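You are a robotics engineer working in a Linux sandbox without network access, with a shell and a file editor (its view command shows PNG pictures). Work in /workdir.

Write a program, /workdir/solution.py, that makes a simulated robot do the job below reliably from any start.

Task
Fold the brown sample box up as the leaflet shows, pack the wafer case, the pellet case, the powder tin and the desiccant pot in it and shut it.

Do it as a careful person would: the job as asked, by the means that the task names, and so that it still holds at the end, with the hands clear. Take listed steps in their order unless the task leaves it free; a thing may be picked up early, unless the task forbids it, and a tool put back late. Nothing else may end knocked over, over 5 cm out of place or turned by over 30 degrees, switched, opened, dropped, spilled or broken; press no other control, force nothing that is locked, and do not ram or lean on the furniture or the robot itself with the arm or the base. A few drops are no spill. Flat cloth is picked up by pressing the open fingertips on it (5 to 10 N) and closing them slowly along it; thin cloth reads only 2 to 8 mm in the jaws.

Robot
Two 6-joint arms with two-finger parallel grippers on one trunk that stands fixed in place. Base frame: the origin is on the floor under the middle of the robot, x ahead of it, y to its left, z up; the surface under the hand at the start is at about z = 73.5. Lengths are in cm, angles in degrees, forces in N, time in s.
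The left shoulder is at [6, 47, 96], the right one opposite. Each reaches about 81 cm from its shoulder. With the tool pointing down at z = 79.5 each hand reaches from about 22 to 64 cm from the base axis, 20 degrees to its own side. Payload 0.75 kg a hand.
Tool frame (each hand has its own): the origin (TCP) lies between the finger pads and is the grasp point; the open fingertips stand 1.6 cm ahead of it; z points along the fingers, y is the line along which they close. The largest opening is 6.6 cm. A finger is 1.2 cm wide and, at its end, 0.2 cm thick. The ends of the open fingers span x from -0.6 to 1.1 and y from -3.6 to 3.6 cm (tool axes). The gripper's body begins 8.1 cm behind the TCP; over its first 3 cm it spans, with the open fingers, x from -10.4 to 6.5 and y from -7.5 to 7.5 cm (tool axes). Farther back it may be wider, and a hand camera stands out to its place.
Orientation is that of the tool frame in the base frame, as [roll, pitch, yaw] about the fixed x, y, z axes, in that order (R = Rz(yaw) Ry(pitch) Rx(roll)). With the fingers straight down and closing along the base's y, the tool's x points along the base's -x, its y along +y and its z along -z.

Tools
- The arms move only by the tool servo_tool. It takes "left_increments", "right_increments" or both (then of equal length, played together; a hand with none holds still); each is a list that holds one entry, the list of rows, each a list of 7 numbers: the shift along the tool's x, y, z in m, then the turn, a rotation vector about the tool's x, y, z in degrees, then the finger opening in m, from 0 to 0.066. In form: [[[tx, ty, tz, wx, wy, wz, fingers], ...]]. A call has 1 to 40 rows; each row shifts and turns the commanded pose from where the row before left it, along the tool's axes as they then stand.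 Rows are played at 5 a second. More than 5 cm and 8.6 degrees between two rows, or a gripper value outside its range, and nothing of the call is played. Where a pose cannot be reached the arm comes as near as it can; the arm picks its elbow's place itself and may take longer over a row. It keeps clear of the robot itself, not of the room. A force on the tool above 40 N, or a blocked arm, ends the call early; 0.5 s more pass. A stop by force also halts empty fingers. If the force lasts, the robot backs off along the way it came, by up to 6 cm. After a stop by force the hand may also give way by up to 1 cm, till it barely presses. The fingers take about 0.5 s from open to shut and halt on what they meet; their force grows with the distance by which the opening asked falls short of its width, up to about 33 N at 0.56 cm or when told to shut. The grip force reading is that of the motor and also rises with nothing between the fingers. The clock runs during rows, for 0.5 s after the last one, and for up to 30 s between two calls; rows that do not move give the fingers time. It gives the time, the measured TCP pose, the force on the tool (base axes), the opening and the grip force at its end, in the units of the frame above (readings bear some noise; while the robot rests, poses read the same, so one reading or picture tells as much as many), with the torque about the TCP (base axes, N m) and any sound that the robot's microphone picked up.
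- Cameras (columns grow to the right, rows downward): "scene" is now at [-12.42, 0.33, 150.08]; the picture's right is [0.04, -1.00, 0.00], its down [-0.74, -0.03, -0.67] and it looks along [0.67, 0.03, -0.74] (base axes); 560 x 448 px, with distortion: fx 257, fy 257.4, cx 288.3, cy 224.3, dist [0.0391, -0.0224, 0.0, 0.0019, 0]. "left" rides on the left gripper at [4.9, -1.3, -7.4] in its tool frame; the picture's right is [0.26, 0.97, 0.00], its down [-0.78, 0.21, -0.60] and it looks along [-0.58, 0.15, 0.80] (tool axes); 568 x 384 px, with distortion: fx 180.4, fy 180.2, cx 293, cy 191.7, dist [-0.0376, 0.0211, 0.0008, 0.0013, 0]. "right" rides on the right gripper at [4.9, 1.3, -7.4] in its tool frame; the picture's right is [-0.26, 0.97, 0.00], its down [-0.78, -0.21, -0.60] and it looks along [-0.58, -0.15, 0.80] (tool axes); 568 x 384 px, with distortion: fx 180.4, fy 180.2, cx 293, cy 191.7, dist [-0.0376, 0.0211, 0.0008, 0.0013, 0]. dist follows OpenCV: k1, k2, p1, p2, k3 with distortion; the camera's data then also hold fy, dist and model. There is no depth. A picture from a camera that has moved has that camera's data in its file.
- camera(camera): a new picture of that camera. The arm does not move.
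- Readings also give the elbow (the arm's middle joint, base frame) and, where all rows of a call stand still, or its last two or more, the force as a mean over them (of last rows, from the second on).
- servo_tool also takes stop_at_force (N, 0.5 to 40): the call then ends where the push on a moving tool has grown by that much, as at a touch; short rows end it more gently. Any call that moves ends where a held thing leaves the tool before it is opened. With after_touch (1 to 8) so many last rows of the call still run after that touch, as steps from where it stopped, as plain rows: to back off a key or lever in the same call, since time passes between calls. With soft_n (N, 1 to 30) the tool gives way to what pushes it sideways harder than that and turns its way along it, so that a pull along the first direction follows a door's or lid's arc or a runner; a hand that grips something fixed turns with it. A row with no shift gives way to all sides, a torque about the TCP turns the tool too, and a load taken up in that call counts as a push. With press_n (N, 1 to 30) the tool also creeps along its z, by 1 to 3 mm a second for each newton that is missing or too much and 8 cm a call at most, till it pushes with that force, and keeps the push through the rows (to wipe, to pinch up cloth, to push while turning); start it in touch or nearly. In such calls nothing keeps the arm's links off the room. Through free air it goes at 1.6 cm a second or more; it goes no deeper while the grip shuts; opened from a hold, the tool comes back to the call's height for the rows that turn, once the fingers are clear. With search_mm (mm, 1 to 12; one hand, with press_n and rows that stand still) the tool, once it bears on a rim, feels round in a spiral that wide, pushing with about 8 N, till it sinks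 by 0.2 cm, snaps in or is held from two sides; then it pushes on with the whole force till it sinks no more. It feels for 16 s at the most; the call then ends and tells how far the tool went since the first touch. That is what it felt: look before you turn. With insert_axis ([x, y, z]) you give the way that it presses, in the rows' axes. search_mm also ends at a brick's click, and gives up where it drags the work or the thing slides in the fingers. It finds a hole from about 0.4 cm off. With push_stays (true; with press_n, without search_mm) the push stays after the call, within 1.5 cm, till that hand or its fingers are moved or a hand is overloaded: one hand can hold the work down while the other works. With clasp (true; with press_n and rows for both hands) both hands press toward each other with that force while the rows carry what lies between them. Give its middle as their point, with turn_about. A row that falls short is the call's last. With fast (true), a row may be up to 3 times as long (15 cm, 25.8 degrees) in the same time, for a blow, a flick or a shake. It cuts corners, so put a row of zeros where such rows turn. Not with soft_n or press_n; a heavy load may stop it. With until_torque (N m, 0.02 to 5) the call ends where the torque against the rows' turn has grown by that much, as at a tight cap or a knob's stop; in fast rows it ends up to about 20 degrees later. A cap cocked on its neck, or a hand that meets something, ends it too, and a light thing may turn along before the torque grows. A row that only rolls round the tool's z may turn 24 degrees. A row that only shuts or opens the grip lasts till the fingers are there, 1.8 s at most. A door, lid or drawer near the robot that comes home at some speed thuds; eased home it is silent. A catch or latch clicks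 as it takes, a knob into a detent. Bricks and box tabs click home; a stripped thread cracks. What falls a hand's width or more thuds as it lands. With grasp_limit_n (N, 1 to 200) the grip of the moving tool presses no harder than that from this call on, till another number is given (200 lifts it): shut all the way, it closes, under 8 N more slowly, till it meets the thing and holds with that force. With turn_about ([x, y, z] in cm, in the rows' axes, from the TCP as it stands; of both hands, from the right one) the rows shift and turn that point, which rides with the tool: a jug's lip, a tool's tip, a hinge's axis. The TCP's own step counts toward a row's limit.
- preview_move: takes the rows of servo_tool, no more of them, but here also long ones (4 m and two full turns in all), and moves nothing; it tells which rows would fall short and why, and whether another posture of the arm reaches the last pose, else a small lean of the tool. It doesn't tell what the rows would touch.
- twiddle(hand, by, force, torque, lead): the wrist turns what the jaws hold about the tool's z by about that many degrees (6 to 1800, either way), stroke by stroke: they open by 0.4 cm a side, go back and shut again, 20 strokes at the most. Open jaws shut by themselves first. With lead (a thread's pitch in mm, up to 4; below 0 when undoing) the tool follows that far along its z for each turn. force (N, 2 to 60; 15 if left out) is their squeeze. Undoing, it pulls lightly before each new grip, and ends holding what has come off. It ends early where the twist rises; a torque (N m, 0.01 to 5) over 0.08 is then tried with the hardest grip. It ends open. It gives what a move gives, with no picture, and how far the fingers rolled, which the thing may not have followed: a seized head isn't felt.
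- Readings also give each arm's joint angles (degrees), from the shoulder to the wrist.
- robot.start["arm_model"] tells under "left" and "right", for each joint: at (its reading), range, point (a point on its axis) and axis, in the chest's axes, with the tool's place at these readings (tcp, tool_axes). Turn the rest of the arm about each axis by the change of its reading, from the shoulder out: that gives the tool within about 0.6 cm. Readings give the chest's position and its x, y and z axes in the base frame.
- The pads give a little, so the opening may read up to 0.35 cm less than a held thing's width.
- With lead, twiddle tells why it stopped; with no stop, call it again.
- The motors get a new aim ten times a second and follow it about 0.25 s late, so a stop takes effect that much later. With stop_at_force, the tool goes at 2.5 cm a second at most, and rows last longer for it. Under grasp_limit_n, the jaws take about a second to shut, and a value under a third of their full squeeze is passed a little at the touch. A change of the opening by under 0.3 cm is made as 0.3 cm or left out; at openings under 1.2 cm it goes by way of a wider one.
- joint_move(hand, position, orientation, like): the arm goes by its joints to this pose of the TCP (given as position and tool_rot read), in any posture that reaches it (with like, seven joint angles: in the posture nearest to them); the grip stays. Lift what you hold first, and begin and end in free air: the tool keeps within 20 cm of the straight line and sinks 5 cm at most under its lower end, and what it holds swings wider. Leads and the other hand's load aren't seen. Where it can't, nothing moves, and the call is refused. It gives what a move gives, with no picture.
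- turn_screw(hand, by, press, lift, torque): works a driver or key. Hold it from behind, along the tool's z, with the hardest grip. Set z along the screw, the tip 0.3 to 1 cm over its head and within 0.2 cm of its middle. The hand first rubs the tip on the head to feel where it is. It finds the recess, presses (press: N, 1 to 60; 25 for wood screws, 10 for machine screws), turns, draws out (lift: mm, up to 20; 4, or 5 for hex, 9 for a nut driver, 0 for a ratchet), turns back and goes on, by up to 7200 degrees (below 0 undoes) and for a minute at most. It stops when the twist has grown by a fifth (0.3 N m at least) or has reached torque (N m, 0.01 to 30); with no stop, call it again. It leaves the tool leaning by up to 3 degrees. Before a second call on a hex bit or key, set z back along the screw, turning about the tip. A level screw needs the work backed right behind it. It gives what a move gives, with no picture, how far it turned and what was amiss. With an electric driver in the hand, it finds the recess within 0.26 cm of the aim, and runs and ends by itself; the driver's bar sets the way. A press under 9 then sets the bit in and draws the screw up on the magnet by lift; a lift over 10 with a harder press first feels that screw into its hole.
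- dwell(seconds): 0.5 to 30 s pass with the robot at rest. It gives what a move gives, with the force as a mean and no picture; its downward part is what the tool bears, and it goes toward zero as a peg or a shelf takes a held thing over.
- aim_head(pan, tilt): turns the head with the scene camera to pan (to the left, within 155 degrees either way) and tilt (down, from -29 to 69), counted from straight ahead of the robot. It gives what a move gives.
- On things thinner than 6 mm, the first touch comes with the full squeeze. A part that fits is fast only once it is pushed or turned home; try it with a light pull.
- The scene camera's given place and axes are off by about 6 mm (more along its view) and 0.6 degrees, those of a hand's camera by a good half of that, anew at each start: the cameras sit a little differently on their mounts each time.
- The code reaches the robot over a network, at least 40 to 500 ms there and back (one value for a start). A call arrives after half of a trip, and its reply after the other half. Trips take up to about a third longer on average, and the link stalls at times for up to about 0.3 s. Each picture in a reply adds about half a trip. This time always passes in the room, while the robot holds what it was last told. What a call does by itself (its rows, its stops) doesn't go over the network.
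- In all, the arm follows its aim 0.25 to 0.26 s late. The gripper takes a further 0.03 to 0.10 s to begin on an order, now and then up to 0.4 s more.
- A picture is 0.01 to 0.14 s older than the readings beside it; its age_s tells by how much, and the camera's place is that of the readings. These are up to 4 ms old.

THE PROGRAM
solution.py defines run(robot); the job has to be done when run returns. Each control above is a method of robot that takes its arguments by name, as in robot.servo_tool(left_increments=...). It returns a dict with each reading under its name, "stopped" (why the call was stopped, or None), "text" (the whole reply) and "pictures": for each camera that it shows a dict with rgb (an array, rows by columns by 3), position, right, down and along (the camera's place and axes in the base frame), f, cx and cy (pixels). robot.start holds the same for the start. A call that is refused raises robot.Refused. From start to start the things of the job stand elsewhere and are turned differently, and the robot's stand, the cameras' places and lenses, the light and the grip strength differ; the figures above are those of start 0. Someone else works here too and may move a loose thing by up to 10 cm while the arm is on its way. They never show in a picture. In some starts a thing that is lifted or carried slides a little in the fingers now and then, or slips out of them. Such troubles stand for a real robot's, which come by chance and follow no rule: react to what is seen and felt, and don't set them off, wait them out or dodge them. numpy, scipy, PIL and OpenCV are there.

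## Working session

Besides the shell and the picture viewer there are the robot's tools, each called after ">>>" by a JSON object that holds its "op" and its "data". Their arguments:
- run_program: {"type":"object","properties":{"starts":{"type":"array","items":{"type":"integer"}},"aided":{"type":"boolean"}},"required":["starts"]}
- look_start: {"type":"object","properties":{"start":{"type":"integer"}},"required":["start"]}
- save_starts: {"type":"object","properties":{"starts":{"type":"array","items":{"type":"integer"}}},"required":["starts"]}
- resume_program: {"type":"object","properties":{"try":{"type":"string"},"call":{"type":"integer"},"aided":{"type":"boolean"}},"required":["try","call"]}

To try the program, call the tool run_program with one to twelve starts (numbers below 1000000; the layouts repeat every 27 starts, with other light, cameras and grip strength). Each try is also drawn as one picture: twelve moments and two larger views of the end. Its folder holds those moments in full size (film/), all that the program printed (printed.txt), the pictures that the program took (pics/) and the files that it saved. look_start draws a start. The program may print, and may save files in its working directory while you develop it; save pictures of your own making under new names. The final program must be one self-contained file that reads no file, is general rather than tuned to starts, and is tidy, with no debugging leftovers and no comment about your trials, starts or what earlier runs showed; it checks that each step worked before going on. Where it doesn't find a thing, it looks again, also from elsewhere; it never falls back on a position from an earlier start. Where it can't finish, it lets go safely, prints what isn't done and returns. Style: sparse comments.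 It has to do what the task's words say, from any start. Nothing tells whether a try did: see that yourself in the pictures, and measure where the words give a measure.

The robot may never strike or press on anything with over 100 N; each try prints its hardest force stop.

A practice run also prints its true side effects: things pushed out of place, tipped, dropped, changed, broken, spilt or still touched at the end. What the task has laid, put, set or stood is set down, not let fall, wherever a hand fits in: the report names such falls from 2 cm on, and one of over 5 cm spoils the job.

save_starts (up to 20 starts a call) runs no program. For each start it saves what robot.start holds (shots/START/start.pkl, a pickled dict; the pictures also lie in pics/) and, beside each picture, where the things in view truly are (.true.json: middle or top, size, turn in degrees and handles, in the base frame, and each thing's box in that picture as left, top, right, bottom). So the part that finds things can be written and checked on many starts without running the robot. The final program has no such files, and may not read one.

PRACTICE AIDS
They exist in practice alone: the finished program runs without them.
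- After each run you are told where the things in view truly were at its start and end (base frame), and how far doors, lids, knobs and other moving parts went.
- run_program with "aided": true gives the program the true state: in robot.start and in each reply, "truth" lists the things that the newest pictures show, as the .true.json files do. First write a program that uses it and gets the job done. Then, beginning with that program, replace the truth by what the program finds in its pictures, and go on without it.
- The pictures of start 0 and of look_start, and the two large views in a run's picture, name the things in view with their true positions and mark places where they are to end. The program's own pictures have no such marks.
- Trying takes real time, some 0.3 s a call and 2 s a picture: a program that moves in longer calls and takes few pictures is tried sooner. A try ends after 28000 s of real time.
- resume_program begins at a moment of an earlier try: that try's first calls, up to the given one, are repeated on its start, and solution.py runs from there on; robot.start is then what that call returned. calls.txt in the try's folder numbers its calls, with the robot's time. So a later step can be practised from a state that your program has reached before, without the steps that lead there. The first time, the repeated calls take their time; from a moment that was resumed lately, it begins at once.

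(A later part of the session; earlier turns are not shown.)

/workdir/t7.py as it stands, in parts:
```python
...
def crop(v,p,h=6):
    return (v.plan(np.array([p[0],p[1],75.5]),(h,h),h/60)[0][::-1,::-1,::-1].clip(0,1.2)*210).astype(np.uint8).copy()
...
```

View /workdir/runs/075_start243/film.png

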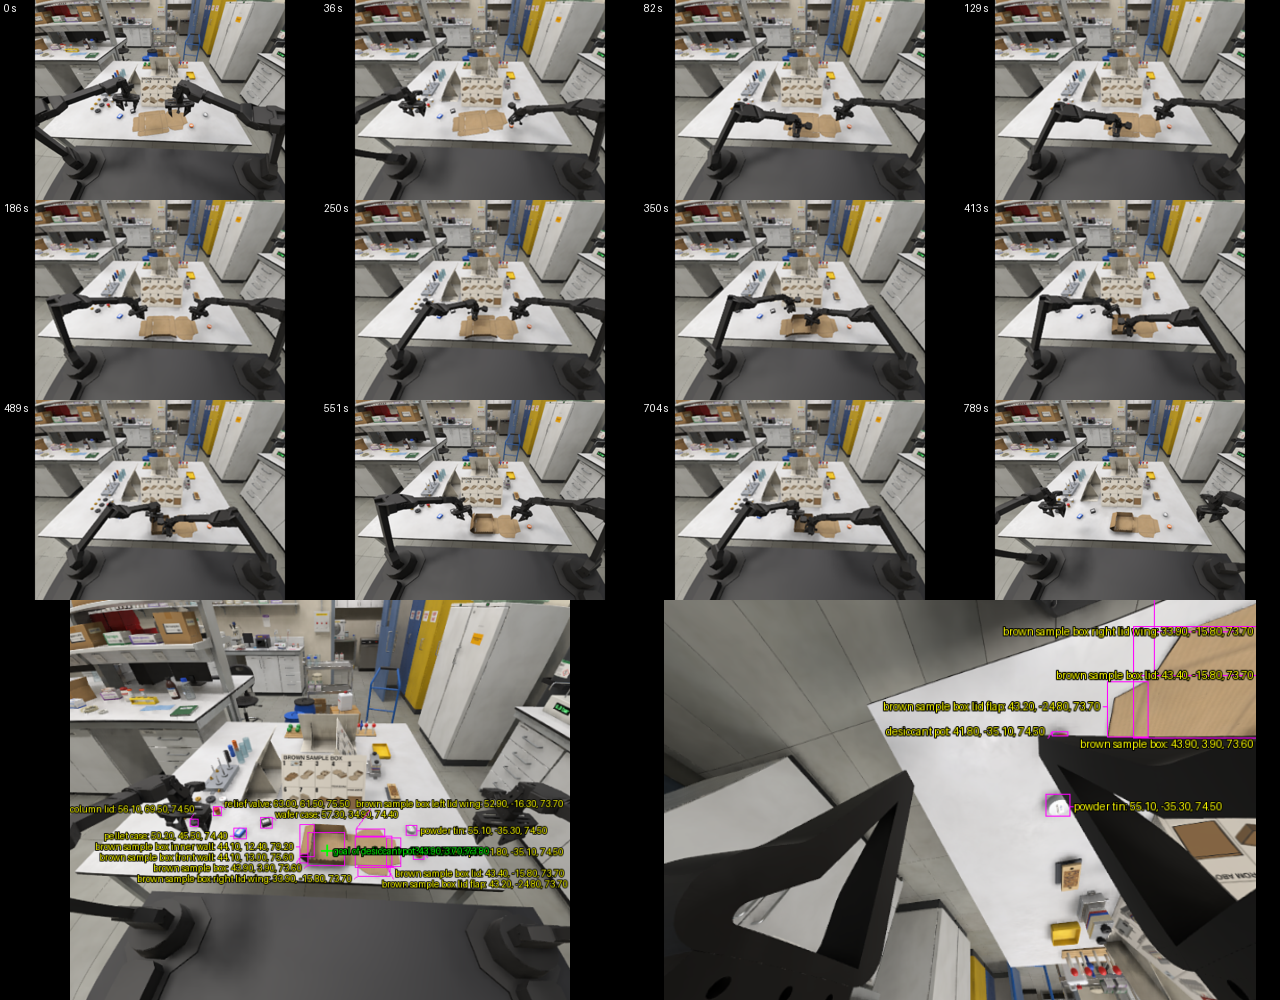

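```bash
cd /workdir && cat > ends.py <<'E'
import sys,glob
from PIL import Image, ImageDraw
ds=sorted(glob.glob('runs/%s_*'%sys.argv[1]))
W,H=420,230
S=Image.new('RGB',(W*3,H*((len(ds)+2)//3)))
for i,d in enumerate(ds):
    im=Image.open(sorted(glob.glob(d+'/film/*'))[-1]).crop((170,185,490,310)).resize((W,164),Image.LANCZOS)
    n=sorted(glob.glob(d+'/pics/*_scene.png'))[-1]
    S.paste(im,(W*(i%3),H*(i//3)+20)); ImageDraw.Draw(S).text((W*(i%3)+4,H*(i//3)+4),d)
S.save('v/ends.png')
S=Image.new('RGB',(1280,3*300))
for i,d in enumerate(ds[:12]):
    r=sorted(glob.glob(d+'/pics/*_right.png'))[-1]; l=sorted(glob.glob(d+'/pics/*_left.png'))[-1]
    S.paste(Image.open(r).resize((320,216)).crop((0,0,320,150)),(320*(i%4),300*(i//4)))
    S.paste(Image.open(l).resize((320,216)).crop((0,0,320,150)),(320*(i%4),300*(i//4)+150))
    ImageDraw.Draw(S).text((320*(i%4)+4,300*(i//4)+4),d[5:],fill='red')
S.save('v/ends2.png')
E
python3 ends.py 075
```

```text
(no output)
```

View /workdir/v/ends.png

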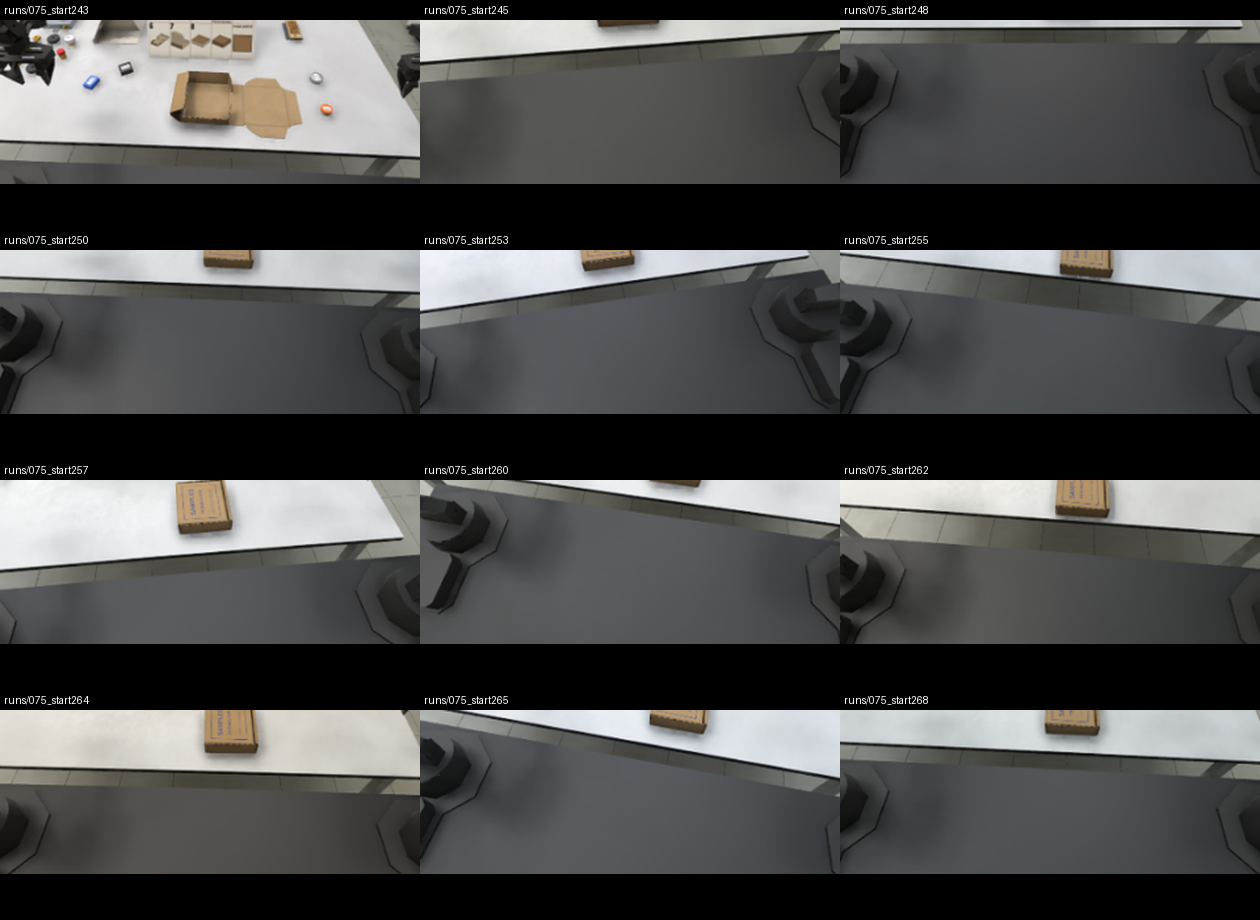

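View /workdir/v/ends2.png

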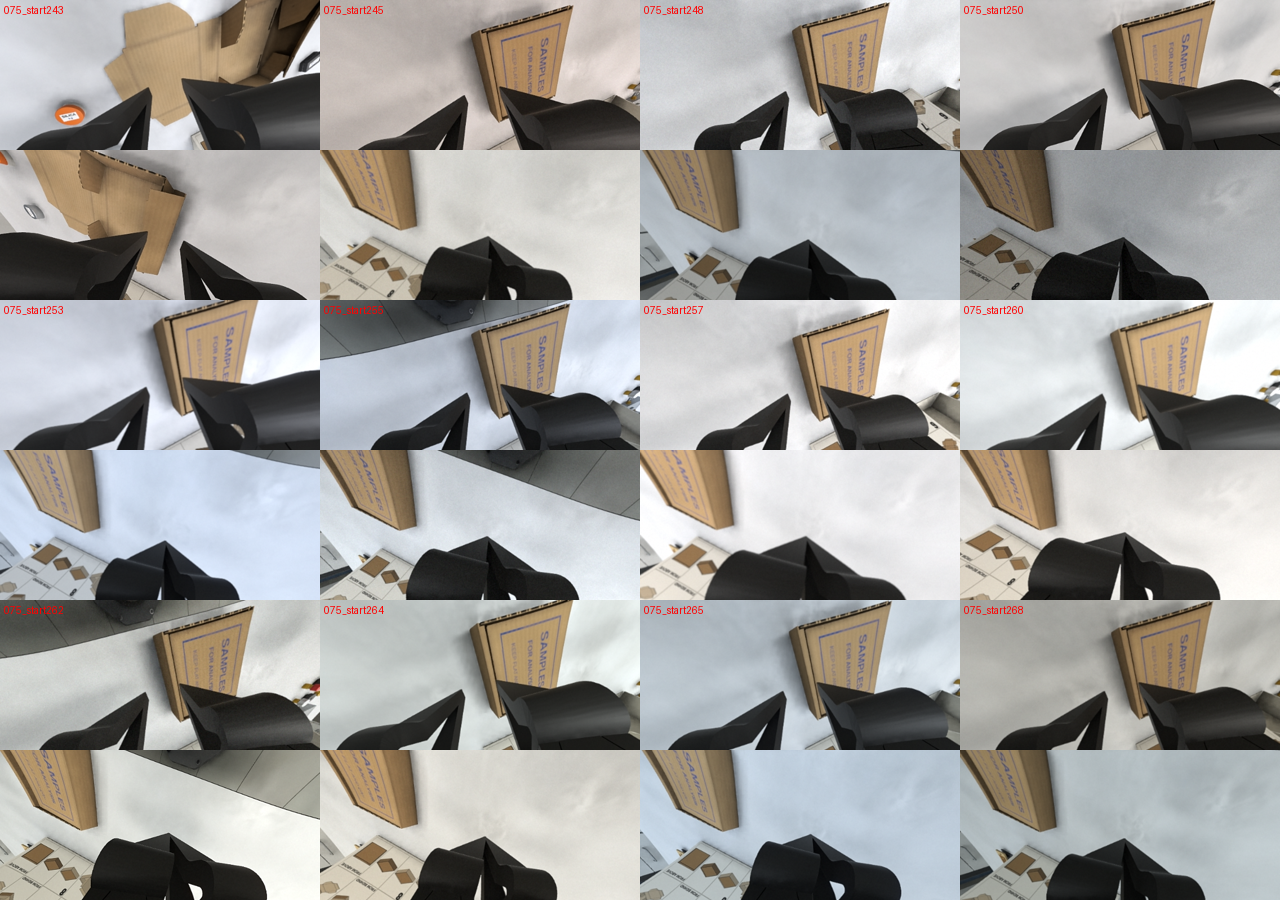

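```bash
cd /workdir && cat > ends.py <<'E'
import sys,glob
from PIL import Image, ImageDraw
ds=sorted(glob.glob('runs/%s_*'%sys.argv[1]))
S=Image.new('RGB',(1290,4*260))
for i,d in enumerate(ds[:12]):
    sc=sorted(glob.glob(d+'/pics/*_scene.png')); x,y=430*(i%3),260*(i//3)
    r=sorted(glob.glob(d+'/pics/*_right.png'))[-3]
    S.paste(Image.open(r).crop((180,0,480,200)).resize((195,130)),(x,y+130))
    S.paste(Image.open(r.replace('right','left')).crop((60,0,360,200)).resize((195,130)),(x+200,y+130)) if glob.glob(r.replace('right','left')) else S.paste(Image.open(sorted(glob.glob(d+'/pics/*_left.png'))[-3]).crop((60,0,360,200)).resize((195,130)),(x+200,y+130))
    S.paste(Image.open(sorted(glob.glob(d+'/film/*'))[-1]).crop((110,100 if '243' not in d else 180,530,230 if '243' not in d else 310)),(x,y))
    ImageDraw.Draw(S).text((x+4,y+4),d[5:],fill='red')
S.save('v/ends.png')
E
python3 ends.py 075
```

```text
(no output)
```

View /workdir/v/ends.png

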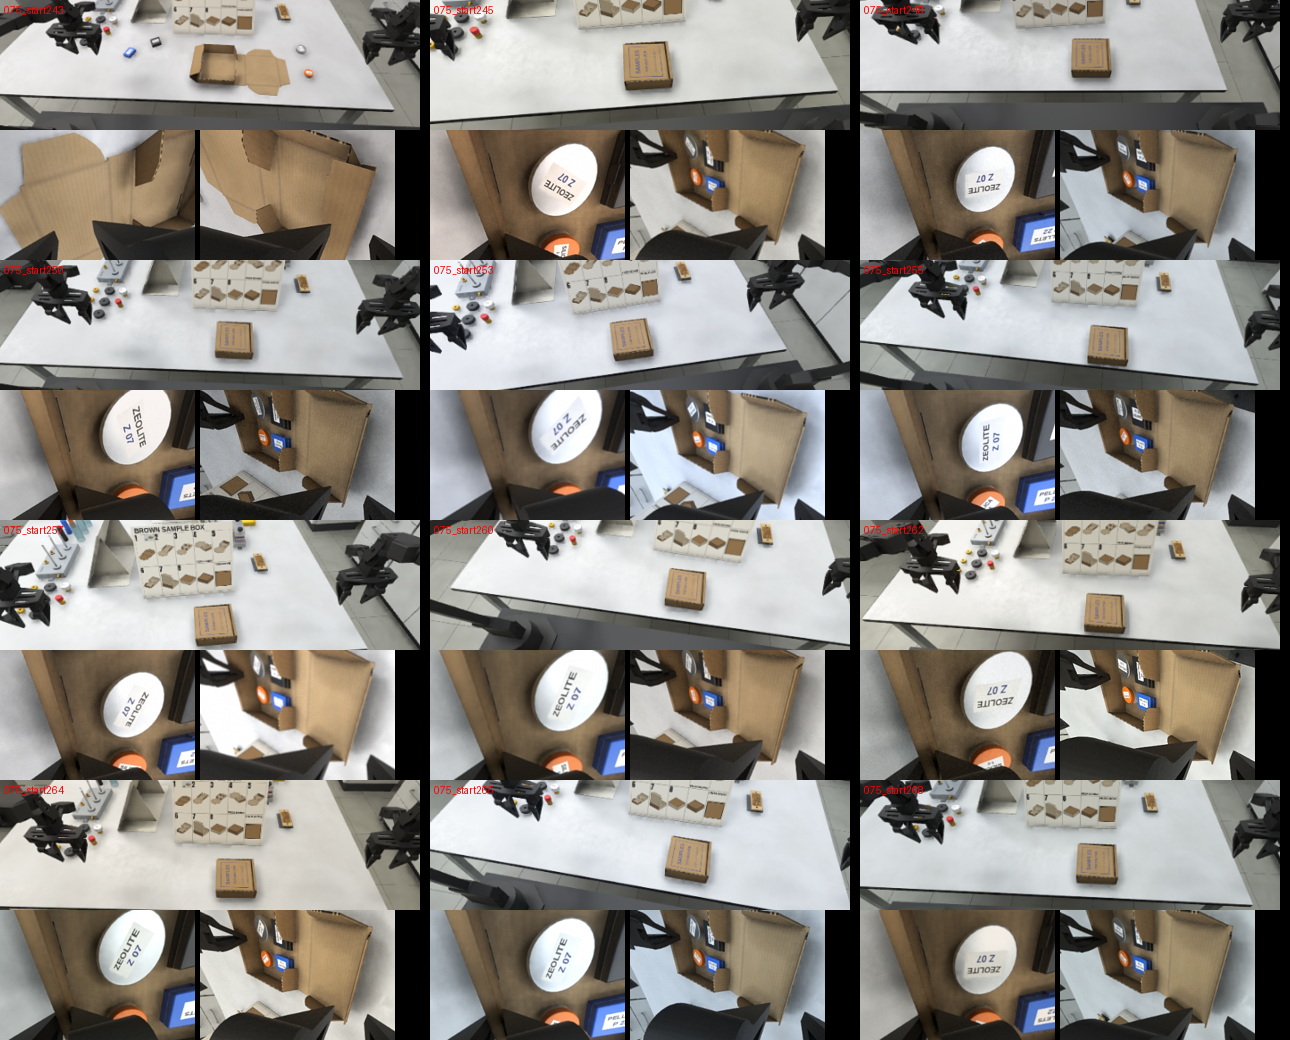

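```bash
cd /workdir && d=runs/075_start243; wc -l $d/calls.txt; sed -n '225,230p' $d/calls.txt | cut -c1-300; grep -n -i -E "click|stopp|thud|crack" $d/calls.txt | cut -c1-200 | head; grep -n -i -E "stopp" runs/075_start260/calls.txt | cut -c1-250; ls $d/pics | grep png | tr '\n' ' ' | cut -c1-2500; cat sh5.py
```

```text
396 runs/075_start243/calls.txt
225 412.9 s servo_tool
226 414.9 s servo_tool
227 418.5 s servo_tool
228 418.6 s camera
229 418.8 s camera
230 419.0 s camera
000_left.png 000_right.png 000_scene.png 004_scene.png 006_left.png 007_right.png 009_left.png 011_right.png 013_left.png 014_right.png 017_left.png 018_right.png 020_left.png 021_right.png 024_left.png 025_right.png 027_left.png 028_right.png 030_left.png 031_right.png 034_scene.png 036_scene.png 039_right.png 047_scene.png 050_left.png 051_right.png 052_scene.png 057_left.png 058_right.png 059_scene.png 064_left.png 065_right.png 066_scene.png 082_left.png 083_right.png 084_scene.png 098_left.png 099_right.png 100_scene.png 117_left.png 118_right.png 119_scene.png 131_left.png 132_right.png 133_scene.png 138_left.png 139_right.png 140_scene.png 154_left.png 155_right.png 156_scene.png 172_left.png 173_right.png 174_scene.png 191_left.png 192_right.png 193_scene.png 203_left.png 204_right.png 205_scene.png 209_left.png 210_right.png 211_scene.png 220_left.png 221_right.png 222_scene.png 233_left.png 234_right.png 235_scene.png 250_left.png 251_right.png 252_scene.png 262_left.png 263_right.png 264_scene.png 286_left.png 287_right.png 288_scene.png 307_left.png 308_right.png 309_scene.png 323_scene.png 325_left.png 326_right.png 327_scene.png 353_left.png 354_right.png 355_scene.png 379_left.png 380_right.png 381_scene.png 405_left.png 406_right.png 407_scene.png 433_left.png 434_right.png 435_scene.png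 
import sys,glob,cv2,numpy as np
d=glob.glob('runs/'+sys.argv[1]+'*')[0]; rows=[]
for n in sys.argv[2:]:
    n=int(n); r=[]
    for k,c in enumerate(('left','right','scene')):
        im=cv2.imread('%s/pics/%03d_%s.png'%(d,n+k,c))
        if c=='scene': im=cv2.resize(im[130:322,130:414],(568,384),interpolation=cv2.INTER_CUBIC)
        cv2.putText(im,str(n+k),(5,25),0,.8,(0,0,255),2); r.append(im)
    rows.append(np.hstack(r))
im=np.vstack(rows); s=min(1,1500/im.shape[1],1500/im.shape[0]); cv2.imwrite('v/a.png',cv2.resize(im,None,fx=s,fy=s,interpolation=cv2.INTER_AREA))
```

```bash
cd /workdir && sed -n 60,292p core.py
```

```text
    z = -(cos(lean) * (sin(tilt) * across + cos(tilt) * UP) + sin(lean) * side)
    x = unit(side - z * (z @ side))
    return np.array([x, np.cross(z, x), z]).T


def finger(R, towards, gap):
    """The tip of the finger that lies `towards` a direction, in tool axes."""
    return TIP + [0, np.sign(R[:, 1] @ towards) * gap / 2, 0]


DOWN = np.diag([-1., 1., -1.])


class Failed(Exception):
    pass


# ---------------------------------------------------------------- arms

LOW = np.array([-175, -104, 30, -175, 13, -175.])
HIGH = np.array([175, 70, 178, 175, 126, 175.])
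STIFFNESS = np.array([1.35, 5.5, 5.5, 1.15, 2.5, 0.2])      # N m per degree
SAG = np.array([0, 0.6, 0.2, 0, 0.2, 0])
DEAD_BAND = np.array([0.03, 0.62, 0.4, 0.25, 0.28, 0.1])
UPPER_ARM, FOREARM, HAND = np.array([5.955, 0, 30]), 30., 19.97
TRUNK = 25.      # an upright hand has to stay ahead of this
LEANS = np.array([[0, 0, 0]] + [[a * cos(b), a * sin(b), 0] for a in range(2, 41, 2) for b in range(0, 360, 30)])


class Arm:
    """One arm. `error` holds its joint offsets, camera mount and base offset, as seen by its camera."""

    def __init__(self, name, reading):
        self.name = name
        self.sign = -1 if name == 'left' else 1
        self.shoulder = np.array([6., -47. * self.sign, 96.])
        self.error = np.zeros(18)
        self.read(reading)
        self.halted()

    def read(self, reading):
        n = self.name
        self.q = np.array(reading[n + '_joint angles'], float)[[0, 1, 3, 4, 5, 6]]
        self.force = np.array(reading[n + '_contact_force'], float)
        self.opening, self.grip = reading[n + '_finger_gap'], reading[n + '_grasp_force']

    def resume(self):
        """Counts the rows on from the measured pose, which gives the commanded one only roughly."""
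        self.sent, self.adrift = self.chain(self.q - SAG)[:2], True

    def halted(self):
        self.resume()
        self.aim = self.pull = self.q
        self.slack, self.bias, self.push = np.zeros(6), np.zeros(6), np.zeros(3)
        self.gap = float(np.clip(self.opening - .6 * (self.grip > 3), 0, 6.6))

    def trim(self):
        """Makes up for what the hand, at rest in free air, is off its aim."""
        self.bias = self.bias + self.aim - self.q
        self.adrift |= self.astray()

    def astray(self):
        return np.linalg.norm(self.tip() - self.aimed()[0]) > 1.6

    def chain(self, q):
        """Nominal TCP place and axes, and each joint's axis and a point on it."""
        s = self.sign
        R1 = rz(s * q[0])
        R2 = R1 @ ry(q[1])
        R3 = R2 @ ry(q[2])
        R4 = R3 @ rz(s * q[3])
        R5 = R4 @ ry(q[4])
        elbow = self.shoulder + R2 @ UPPER_ARM
        wrist = elbow + FOREARM * R3[:, 2]
        axes = np.array([s * UP, R1[:, 1], R1[:, 1], s * R3[:, 2], R4[:, 1], s * R5[:, 2]])
        points = np.array([self.shoulder, self.shoulder, elbow, wrist, wrist, wrist])
        return wrist + HAND * R5[:, 2], R5 @ rz(s * q[5]), axes, points

    def place(self, q, error=None):
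        """True TCP place and axes at these joint readings."""
        e = self.error if error is None else error
        p, R = self.chain(q + e[:6])[:2]
        B = turn(e[15:])
        return self.shoulder + e[12:15] + B @ (p - self.shoulder), B @ R

    def joints(self, p, R, near):
        """Joint readings that put the TCP there, in the posture nearest to `near`; None if out of reach."""
        e, s = self.error, self.sign
        B = turn(e[15:]).T
        R = B @ R
        w = B @ (p - self.shoulder - e[12:15]) - HAND * R[:, 2]
        upper = np.linalg.norm(UPPER_ARM)
        c = (w @ w - upper ** 2 - FOREARM ** 2) / (2 * upper * FOREARM)
        if abs(c) > 1:
            return None
        bend, kink, waist = np.degrees(np.arccos(c)), atan2(UPPER_ARM[0], UPPER_ARM[2]), atan2(w[1], w[0])
        q1 = atan2(np.hypot(w[0], w[1]), w[2]) - atan2(FOREARM * sin(bend), upper + FOREARM * c) - kink
        M = (rz(waist) @ ry(q1 + bend + kink)).T @ R
        q3, q4 = s * atan2(M[1, 2], M[0, 2]), np.degrees(np.arccos(np.clip(M[2, 2], -1, 1)))
        q5 = s * atan2(M[2, 1], -M[2, 0])
        options = np.array([[s * waist, q1, bend + kink, q3, q4, q5],
                            [s * waist, q1, bend + kink, q3 + 180, -q4, q5 + 180]]) - e[:6]
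        return wrap(options[np.abs(wrap(options - near))[:, 3:5].sum(1).argmin()])

    def reach(self, p, R, point=TIP, give=16):
        """Joints that bring a point of the hand to p, with its axes at most `give` degrees from R; or None."""
        for lean in LEANS[np.linalg.norm(LEANS, axis=1) <= give + .1]:
            S = turn(lean) @ R
            q = self.joints(p - S @ point, S, self.aim)
            if q is not None and (LOW < q).all() and (q < HIGH).all():
                tcp, axes = self.chain(q)[:2]
                if tcp[0] > TRUNK + 9.5 * max(axes[0, 2], 0):
                    return q

    def tip(self, point=TIP):
        p, R = self.place(self.q)
        return p + R @ point

    def aimed(self, point=TIP):
        p, R = self.place(self.aim)
        return p + R @ point, R

    def command(self, q, push, gap, point):
        """The pose to command for the joints to go to q and bear with `push`, allowing for their give and friction."""
        p, R, axes, points = self.chain(q)
        pull = q + (np.cross(axes, p + R @ point - points) @ push) / 100 / STIFFNESS
        self.slack = np.clip(self.slack + (pull - self.pull) / .15, -1, 1)
        self.aim, self.pull, self.push, self.gap = q, pull, push, gap
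        return (*self.chain(pull - SAG + DEAD_BAND * self.slack + self.bias)[:2], gap)

    def commands(self, ways):
        def solve(p, R):
            q = self.reach(p, R, way.point, way.give)
            if q is None:
                raise Failed('the %s hand cannot reach %s' % (self.name, p.round()))
            return q
        out = []
        for way in ways:
            p0, R0 = self.aimed(way.point)
            p1 = p0 if way.p is None else np.asarray(way.p, float)
            q1 = solve(p1, R0 if way.R is None else way.R)
            roll = self.sign * (q1[5] - self.aim[5])
            w = rotvec(R0.T @ self.place(q1)[1] @ rz(-roll))
            f0, f1 = self.push, np.zeros(3) if way.push is None else np.asarray(way.push, float)
            g0, g1 = self.gap, self.gap if way.gap is None else float(np.clip(way.gap, 0, 6.6))
            n = int(max(np.linalg.norm(p1 - p0) / way.step, np.linalg.norm(w + roll * UP) / 7.5, way.rows - .5)) + 1
            for k in np.arange(1, n + 1) / n:
                gap = g0 + (g1 - g0) * k
                if k < 1 and min(abs(gap - self.gap), abs(gap - g1)) < .31:
                    gap = self.gap
                q = solve(p0 + (p1 - p0) * k, R0 @ turn(w * k) @ rz(roll * k))
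                out.append(self.command(q, f0 + (f1 - f0) * k, gap, way.point))
        return out

    def rows(self, commands):
        out = []
        for p, R, gap in commands:
            (p0, R0), self.sent = self.sent, (p, R)
            w = rotvec(R0.T @ R)
            n = int(max(np.linalg.norm(p - p0) / 4.95, np.linalg.norm(w) / 8.55)) + 1
            out += [[*((R0 @ turn(w * i / n)).T @ (p - p0) / n / 100), *(w / n), gap / 100] for i in range(n)]
        return [[float(x) for x in row] for row in out]


class Way:
    """A waypoint for a point of the hand; `step` is in cm per row, `push` the force to bear with."""

    def __init__(self, p=None, R=None, gap=None, push=None, step=3.5, rows=1, point=TIP, give=16):
        self.p, self.R, self.gap, self.push = p, R, gap, push
        self.step, self.rows, self.point, self.give = step, rows, np.asarray(point, float), give


class Body:
    def __init__(self, robot):
        self.robot = robot
        self.arms = self.left, self.right = Arm('left', robot.start), Arm('right', robot.start)
        self.clicks = 0

    def call(self, control, **arguments):
        try:
            reply = getattr(self.robot, control)(**arguments)
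        except self.robot.Refused as refusal:
            raise Failed(refusal)
        for arm in self.arms:
            arm.read(reply)
            arm.adrift |= arm.name + ' hand out of reach' in reply['text']
        self.clicks += reply['text'].partition('heard:')[2].split('\n')[0].count('click')
        return reply

    def play(self, commands, **options):
        """Gives why the arms stopped, if they did, and after how many rows."""
        rows = {arm: arm.rows(poses) for arm, poses in commands.items()}
        n = max(map(len, rows.values()))
        for arm, r in rows.items():
            r += [[0., 0., 0., 0., 0., 0., arm.gap / 100]] * (n - len(r))
        for i in range(0, n, 40):
            chunks = {arm.name + '_increments': [r[i:i + 40]] for arm, r in rows.items()}
            stopped = self.call('servo_tool', **chunks, **options)['stopped']
            if stopped:
                return stopped, i + int((re.findall(r'row (\d+)', stopped) or [1])[0])
        return None, n

    def move(self, *plans, firm=False, laden=False, **options):
        """Plays (arm, waypoints) pairs together. A `firm` move may end in a stop by force.

        Card that gives way under a finger is taken for a lost load, so only a `laden` move ends at that."""
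        planned = {arm: copy.copy(arm) for arm, _ in plans}
        commands = {arm: planned[arm].commands(ways) for arm, ways in plans}
        for arm in planned:
            vars(arm).update(vars(planned[arm]))
        stopped, played = self.play(commands, **options)
        for _ in range(3):
            if laden or 'held thing' not in (stopped or ''):
                break
            for arm in self.arms:
                commands[arm] = commands.get(arm, [])[played - 1:] or [(*arm.sent, arm.gap)]
                arm.resume()
            stopped, played = self.play(commands)
        if stopped:
            for arm in self.arms:
                arm.halted()
            if not firm:
                raise Failed(stopped)

    def settle(self):
        """Makes the commanded poses those that the rows count from; the hands have to be in free air."""
        for arm in self.arms:
            arm.bias = np.zeros(6)
            if arm.adrift or arm.astray():
                p, R = arm.sent
                self.call('joint_move', hand=arm.name, position=p.tolist(), like=np.insert(arm.aim, 2, 0).tolist(),
                          orientation=Rotation.from_matrix(R).as_euler('xyz', degrees=True).tolist())
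                arm.adrift = False
```

```bash
cd /workdir && python3 sh5.py 075_start243 209 220 233 250 262; sed -n '186,300p' runs/075_start243/calls.txt | grep -n camera | head -30 | tr '\n' ';'; cat runs/075_start243/pics/250_left.json | head -c 600
```

```text
4:189 328.5 s camera;5:190 328.7 s camera;6:191 328.9 s camera;16:201 366.7 s camera;17:202 366.9 s camera;18:203 367.1 s camera;32:217 389.3 s camera;33:218 389.5 s camera;34:219 389.7 s camera;43:228 418.6 s camera;44:229 418.8 s camera;45:230 419.0 s camera;66:251 461.5 s camera;67:252 461.7 s camera;68:253 461.9 s camera;86:271 513.7 s camera;87:272 513.9 s camera;88:273 514.1 s camera;101:286 545.2 s camera;103:288 550.6 s camera;104:289 550.8 s camera;105:290 551.0 s camera;{"position": [35.47, 19.2, 94.36], "right": [-0.3251, 0.8625, -0.3879], "down": [0.7217, 0.4914, 0.4876], "along": [0.6111, -0.1214, -0.7821], "f": 180.4, "cx": 293.0, "cy": 191.7, "fy": 180.2, "dist": [-0.0376, 0.0211, 0.0008, 0.0013, 0], "model": "radial", "age_s": 0.042}
```

View /workdir/v/a.png

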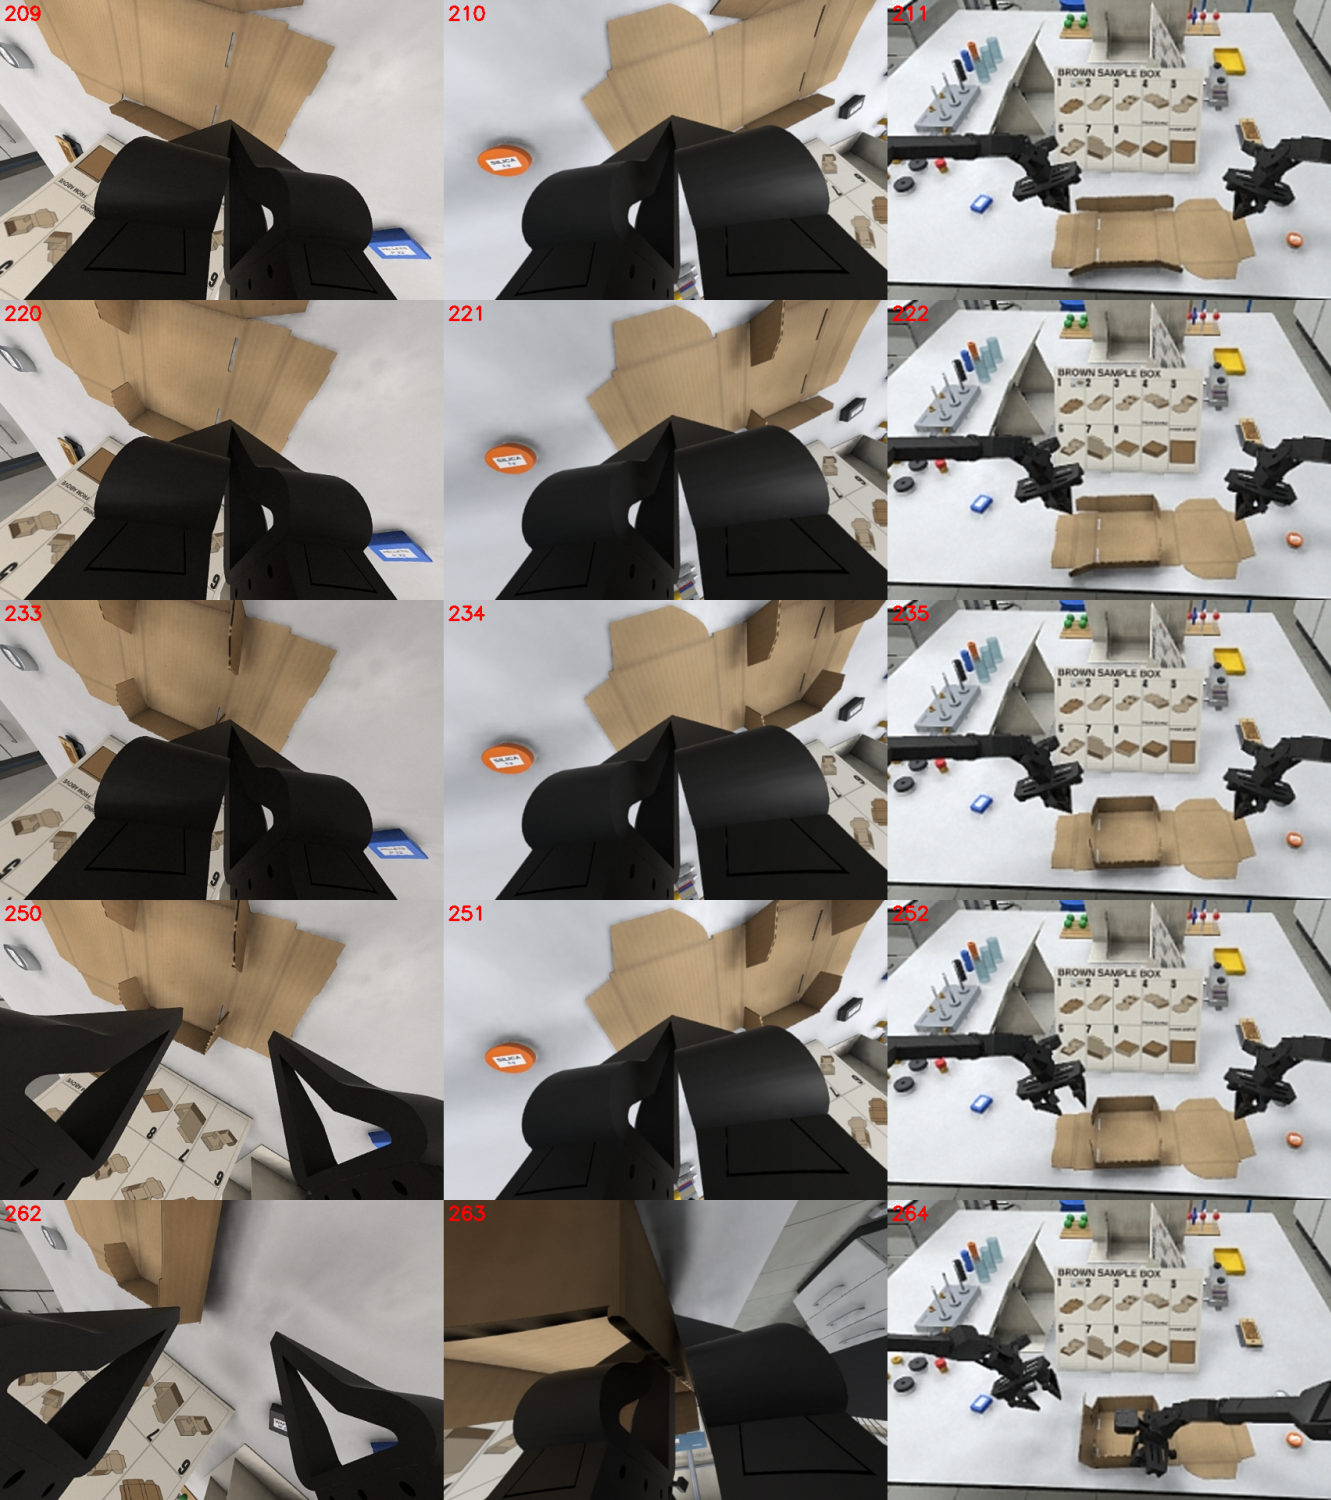

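```bash
cd /workdir && python3 sh5.py 075_start243 286 307 325 353 379; sed -n '228,396p' runs/075_start243/calls.txt | awk '{printf "%s:%s%s ", $1,$2,($4=="servo_tool"?"":"("$4")")}'
```

```text
228:418.6(camera) 229:418.8(camera) 230:419.0(camera) 231:420.7 232:424.7 233:425.9 234:426.9 235:427.9 236:430.4 237:431.2 238:433.7 239:436.7 240:439.1 241:442.1 242:444.0 243:446.4 244:449.5 245:451.9 246:453.8 247:456.2 248:459.7 249:460.6(joint_move) 250:461.4(joint_move) 251:461.5(camera) 252:461.7(camera) 253:461.9(camera) 254:463.7 255:471.6 256:473.4 257:476.3 258:477.7 259:480.1 260:483.1 261:485.6 262:488.6 263:490.3 264:492.7 265:495.7 266:498.1 267:503.9 268:507.9 269:510.2 270:513.6 271:513.7(camera) 272:513.9(camera) 273:514.1(camera) 274:516.0 275:524.4 276:526.2 277:530.8 278:532.0 279:534.0 280:535.6 281:537.4 282:539.6 283:543.4 284:544.2(joint_move) 285:545.1(joint_move) 286:545.2(camera) 287:550.5 288:550.6(camera) 289:550.8(camera) 290:551.0(camera) 291:552.9 292:561.9 293:563.8 294:568.3 295:569.5 296:571.5 297:573.1 298:575.0 299:576.4 300:578.5 301:579.5 302:581.9 303:584.9 304:587.3 305:590.3 306:592.0 307:594.5 308:597.5 309:599.9 310:601.7 311:604.1 312:607.5 313:608.4(joint_move) 314:609.2(joint_move) 315:609.3(camera) 316:609.5(camera) 317:609.7(camera) 318:611.6 319:620.4 320:622.3 321:626.3 322:628.0 323:630.0 324:631.8 325:633.7 326:635.5 327:637.7 328:639.0 329:641.5 330:644.5 331:646.9 332:649.9 333:651.6 334:654.0 335:657.1 336:659.5 337:661.3 338:663.7 339:667.1 340:667.2(camera) 341:667.5(camera) 342:667.7(camera) 343:669.5 344:678.1 345:679.9 346:684.4 347:685.6 348:687.6 349:689.3 350:691.2 351:693.0 352:695.2 353:696.4 354:698.8 355:701.9 356:704.3 357:707.3 358:709.0 359:711.4 360:714.5 361:716.9 362:718.8 363:720.8 364:724.2 365:724.3(camera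) 366:724.5(camera) 367:724.8(camera) 368:726.7 369:734.6 370:736.4 371:741.0 372:742.2 373:744.2 374:745.8 375:747.7 376:748.9 377:751.8 378:752.6 379:755.1 380:758.1 381:760.5 382:763.5 383:765.2 384:767.7 385:770.7 386:773.1 387:774.9 388:777.1 389:780.6 390:781.4(joint_move) 391:782.2(joint_move) 392:782.4(camera) 393:782.5(camera) 394:782.8(camera) 395:785.8 396:788.6 
```

View /workdir/v/a.png

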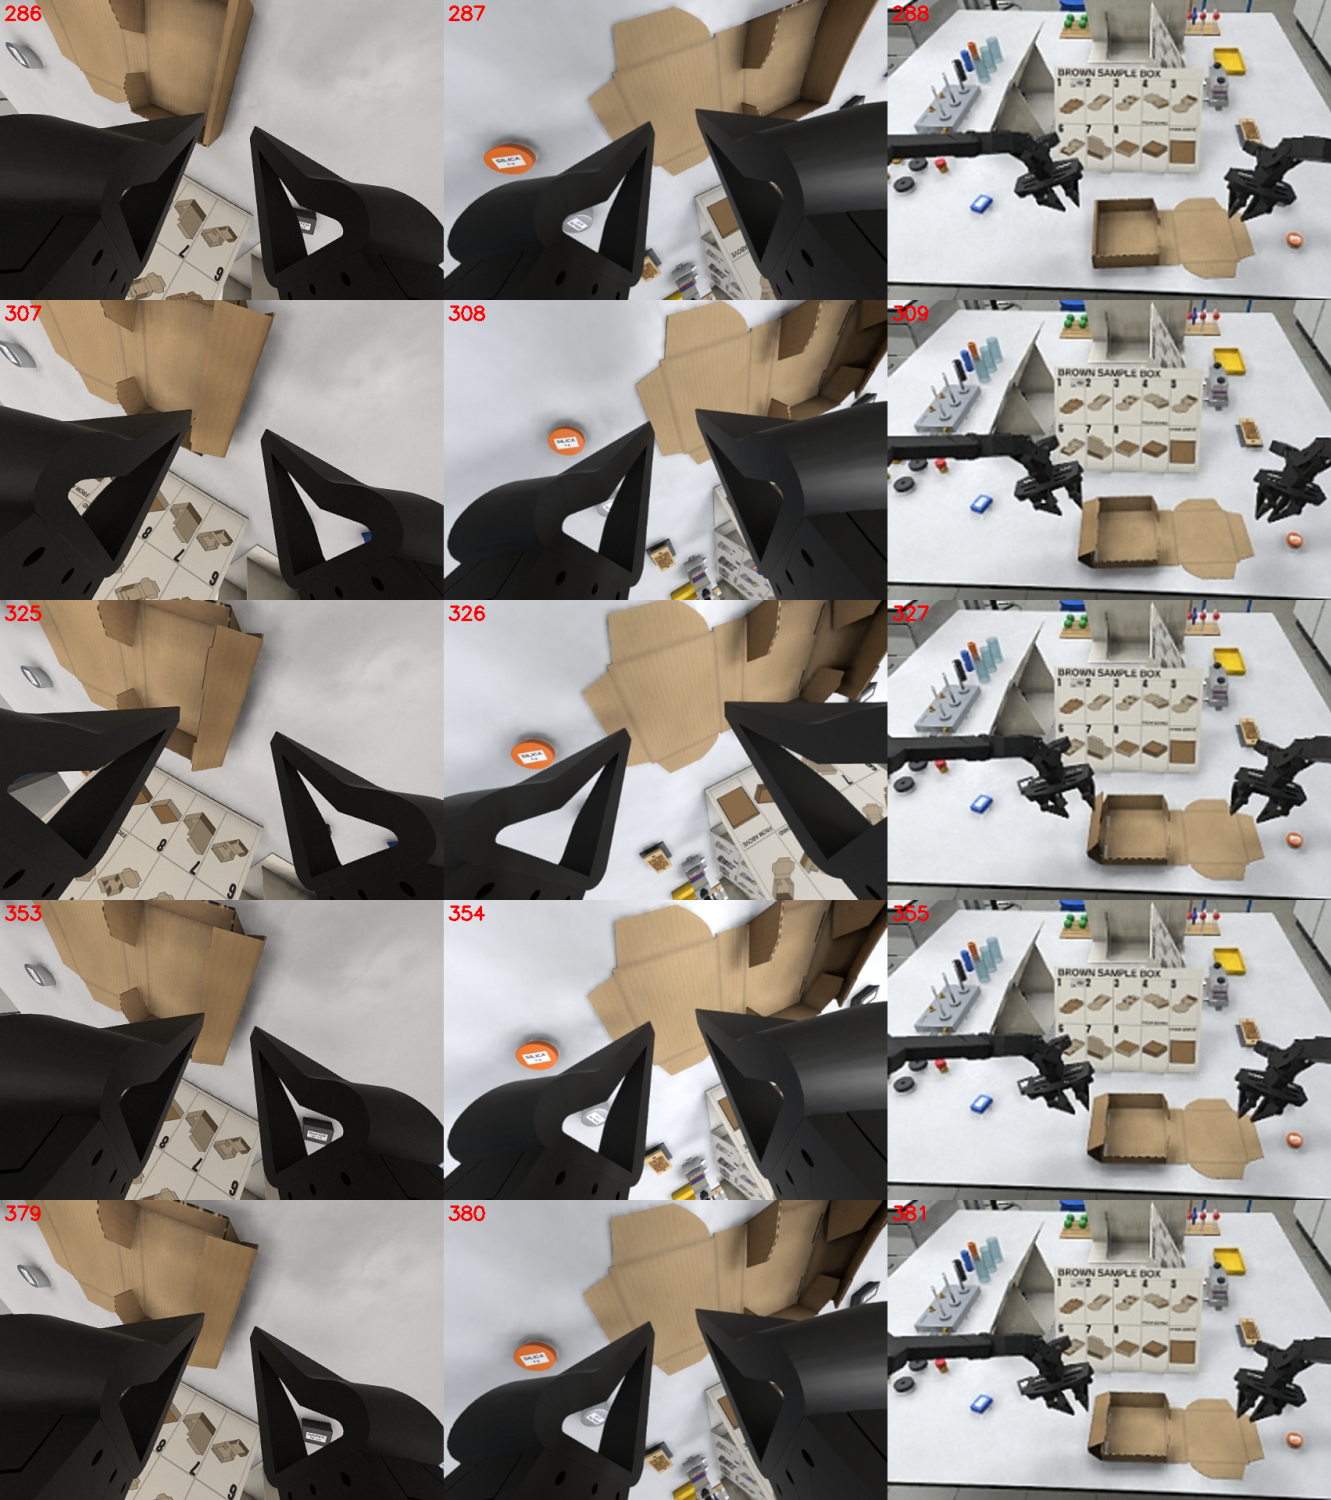

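```bash
cd /workdir && cat mk2.py; cat sl.sh f2.sh
```

```text
"""mk2.py [RUN STAGE] ; env STOP=stage ; 'clean' builds without dev"""
import sys,pickle,base64,glob,py_compile,os,zlib
src=''.join(open('/workdir/'+f).read() for f in('core.py','geo.py','eye.py','job.py')); res=None
def key(s): return tuple(int(x) if x.lstrip('-').isdigit() else x for x in s.split(',')) if s else None
res=[]
for R_,S_ in zip(sys.argv[1::2],sys.argv[2::2]):
    run=glob.glob('/workdir/runs/'+R_+'*')[0]
    with open(run+'/stages.pkl','rb') as f:
        while True:
            st=pickle.load(f)
            if st['stage']==key(S_): break
    res.append(base64.b64encode(zlib.compress(pickle.dumps(st)))); print('resume',run,'call',st['n'])
if sys.argv[1:]!=['clean']: src+=open('/workdir/dev2.py').read()+'\nRESUME=%r\nSTOP=%r\n'%(res,key(os.environ.get('STOP')))
if os.environ.get('X'): src+=open('/workdir/'+os.environ['X']).read()
open('/workdir/solution.py','w').write(src); py_compile.compile('/workdir/solution.py',doraise=True)
#!/bin/bash
# sl.sh FILE [pattern] [width]
grep -aE "${2:-^(STEP|FAIL|END|CRASH|#|Trace)}" $1 | sed 's/  */ /g; s/\[ /[/g; s/ \]/]/g' | cut -c1-${3:-130}
#!/bin/bash
# f2.sh RUN from to [arm]
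./r.sh $1 $2 $3 170 | grep -aE "^ :|LOOK|^#| ${4:-r} aim" | sed 's/^ *//; s/ z [-0-9. ]*$//; s/push \[[^]]*\] //; s/^\([0-9]*\) [0-9.]* [lr] aim/\1/; s/: the force on the tool.*/ FORCE/; s/: the held thing.*/ LEFT/' | cut -c1-125 | tr '\n' '~' | sed 's/~: [0-9]*/ =>/g' | tr '~' '\n'
```

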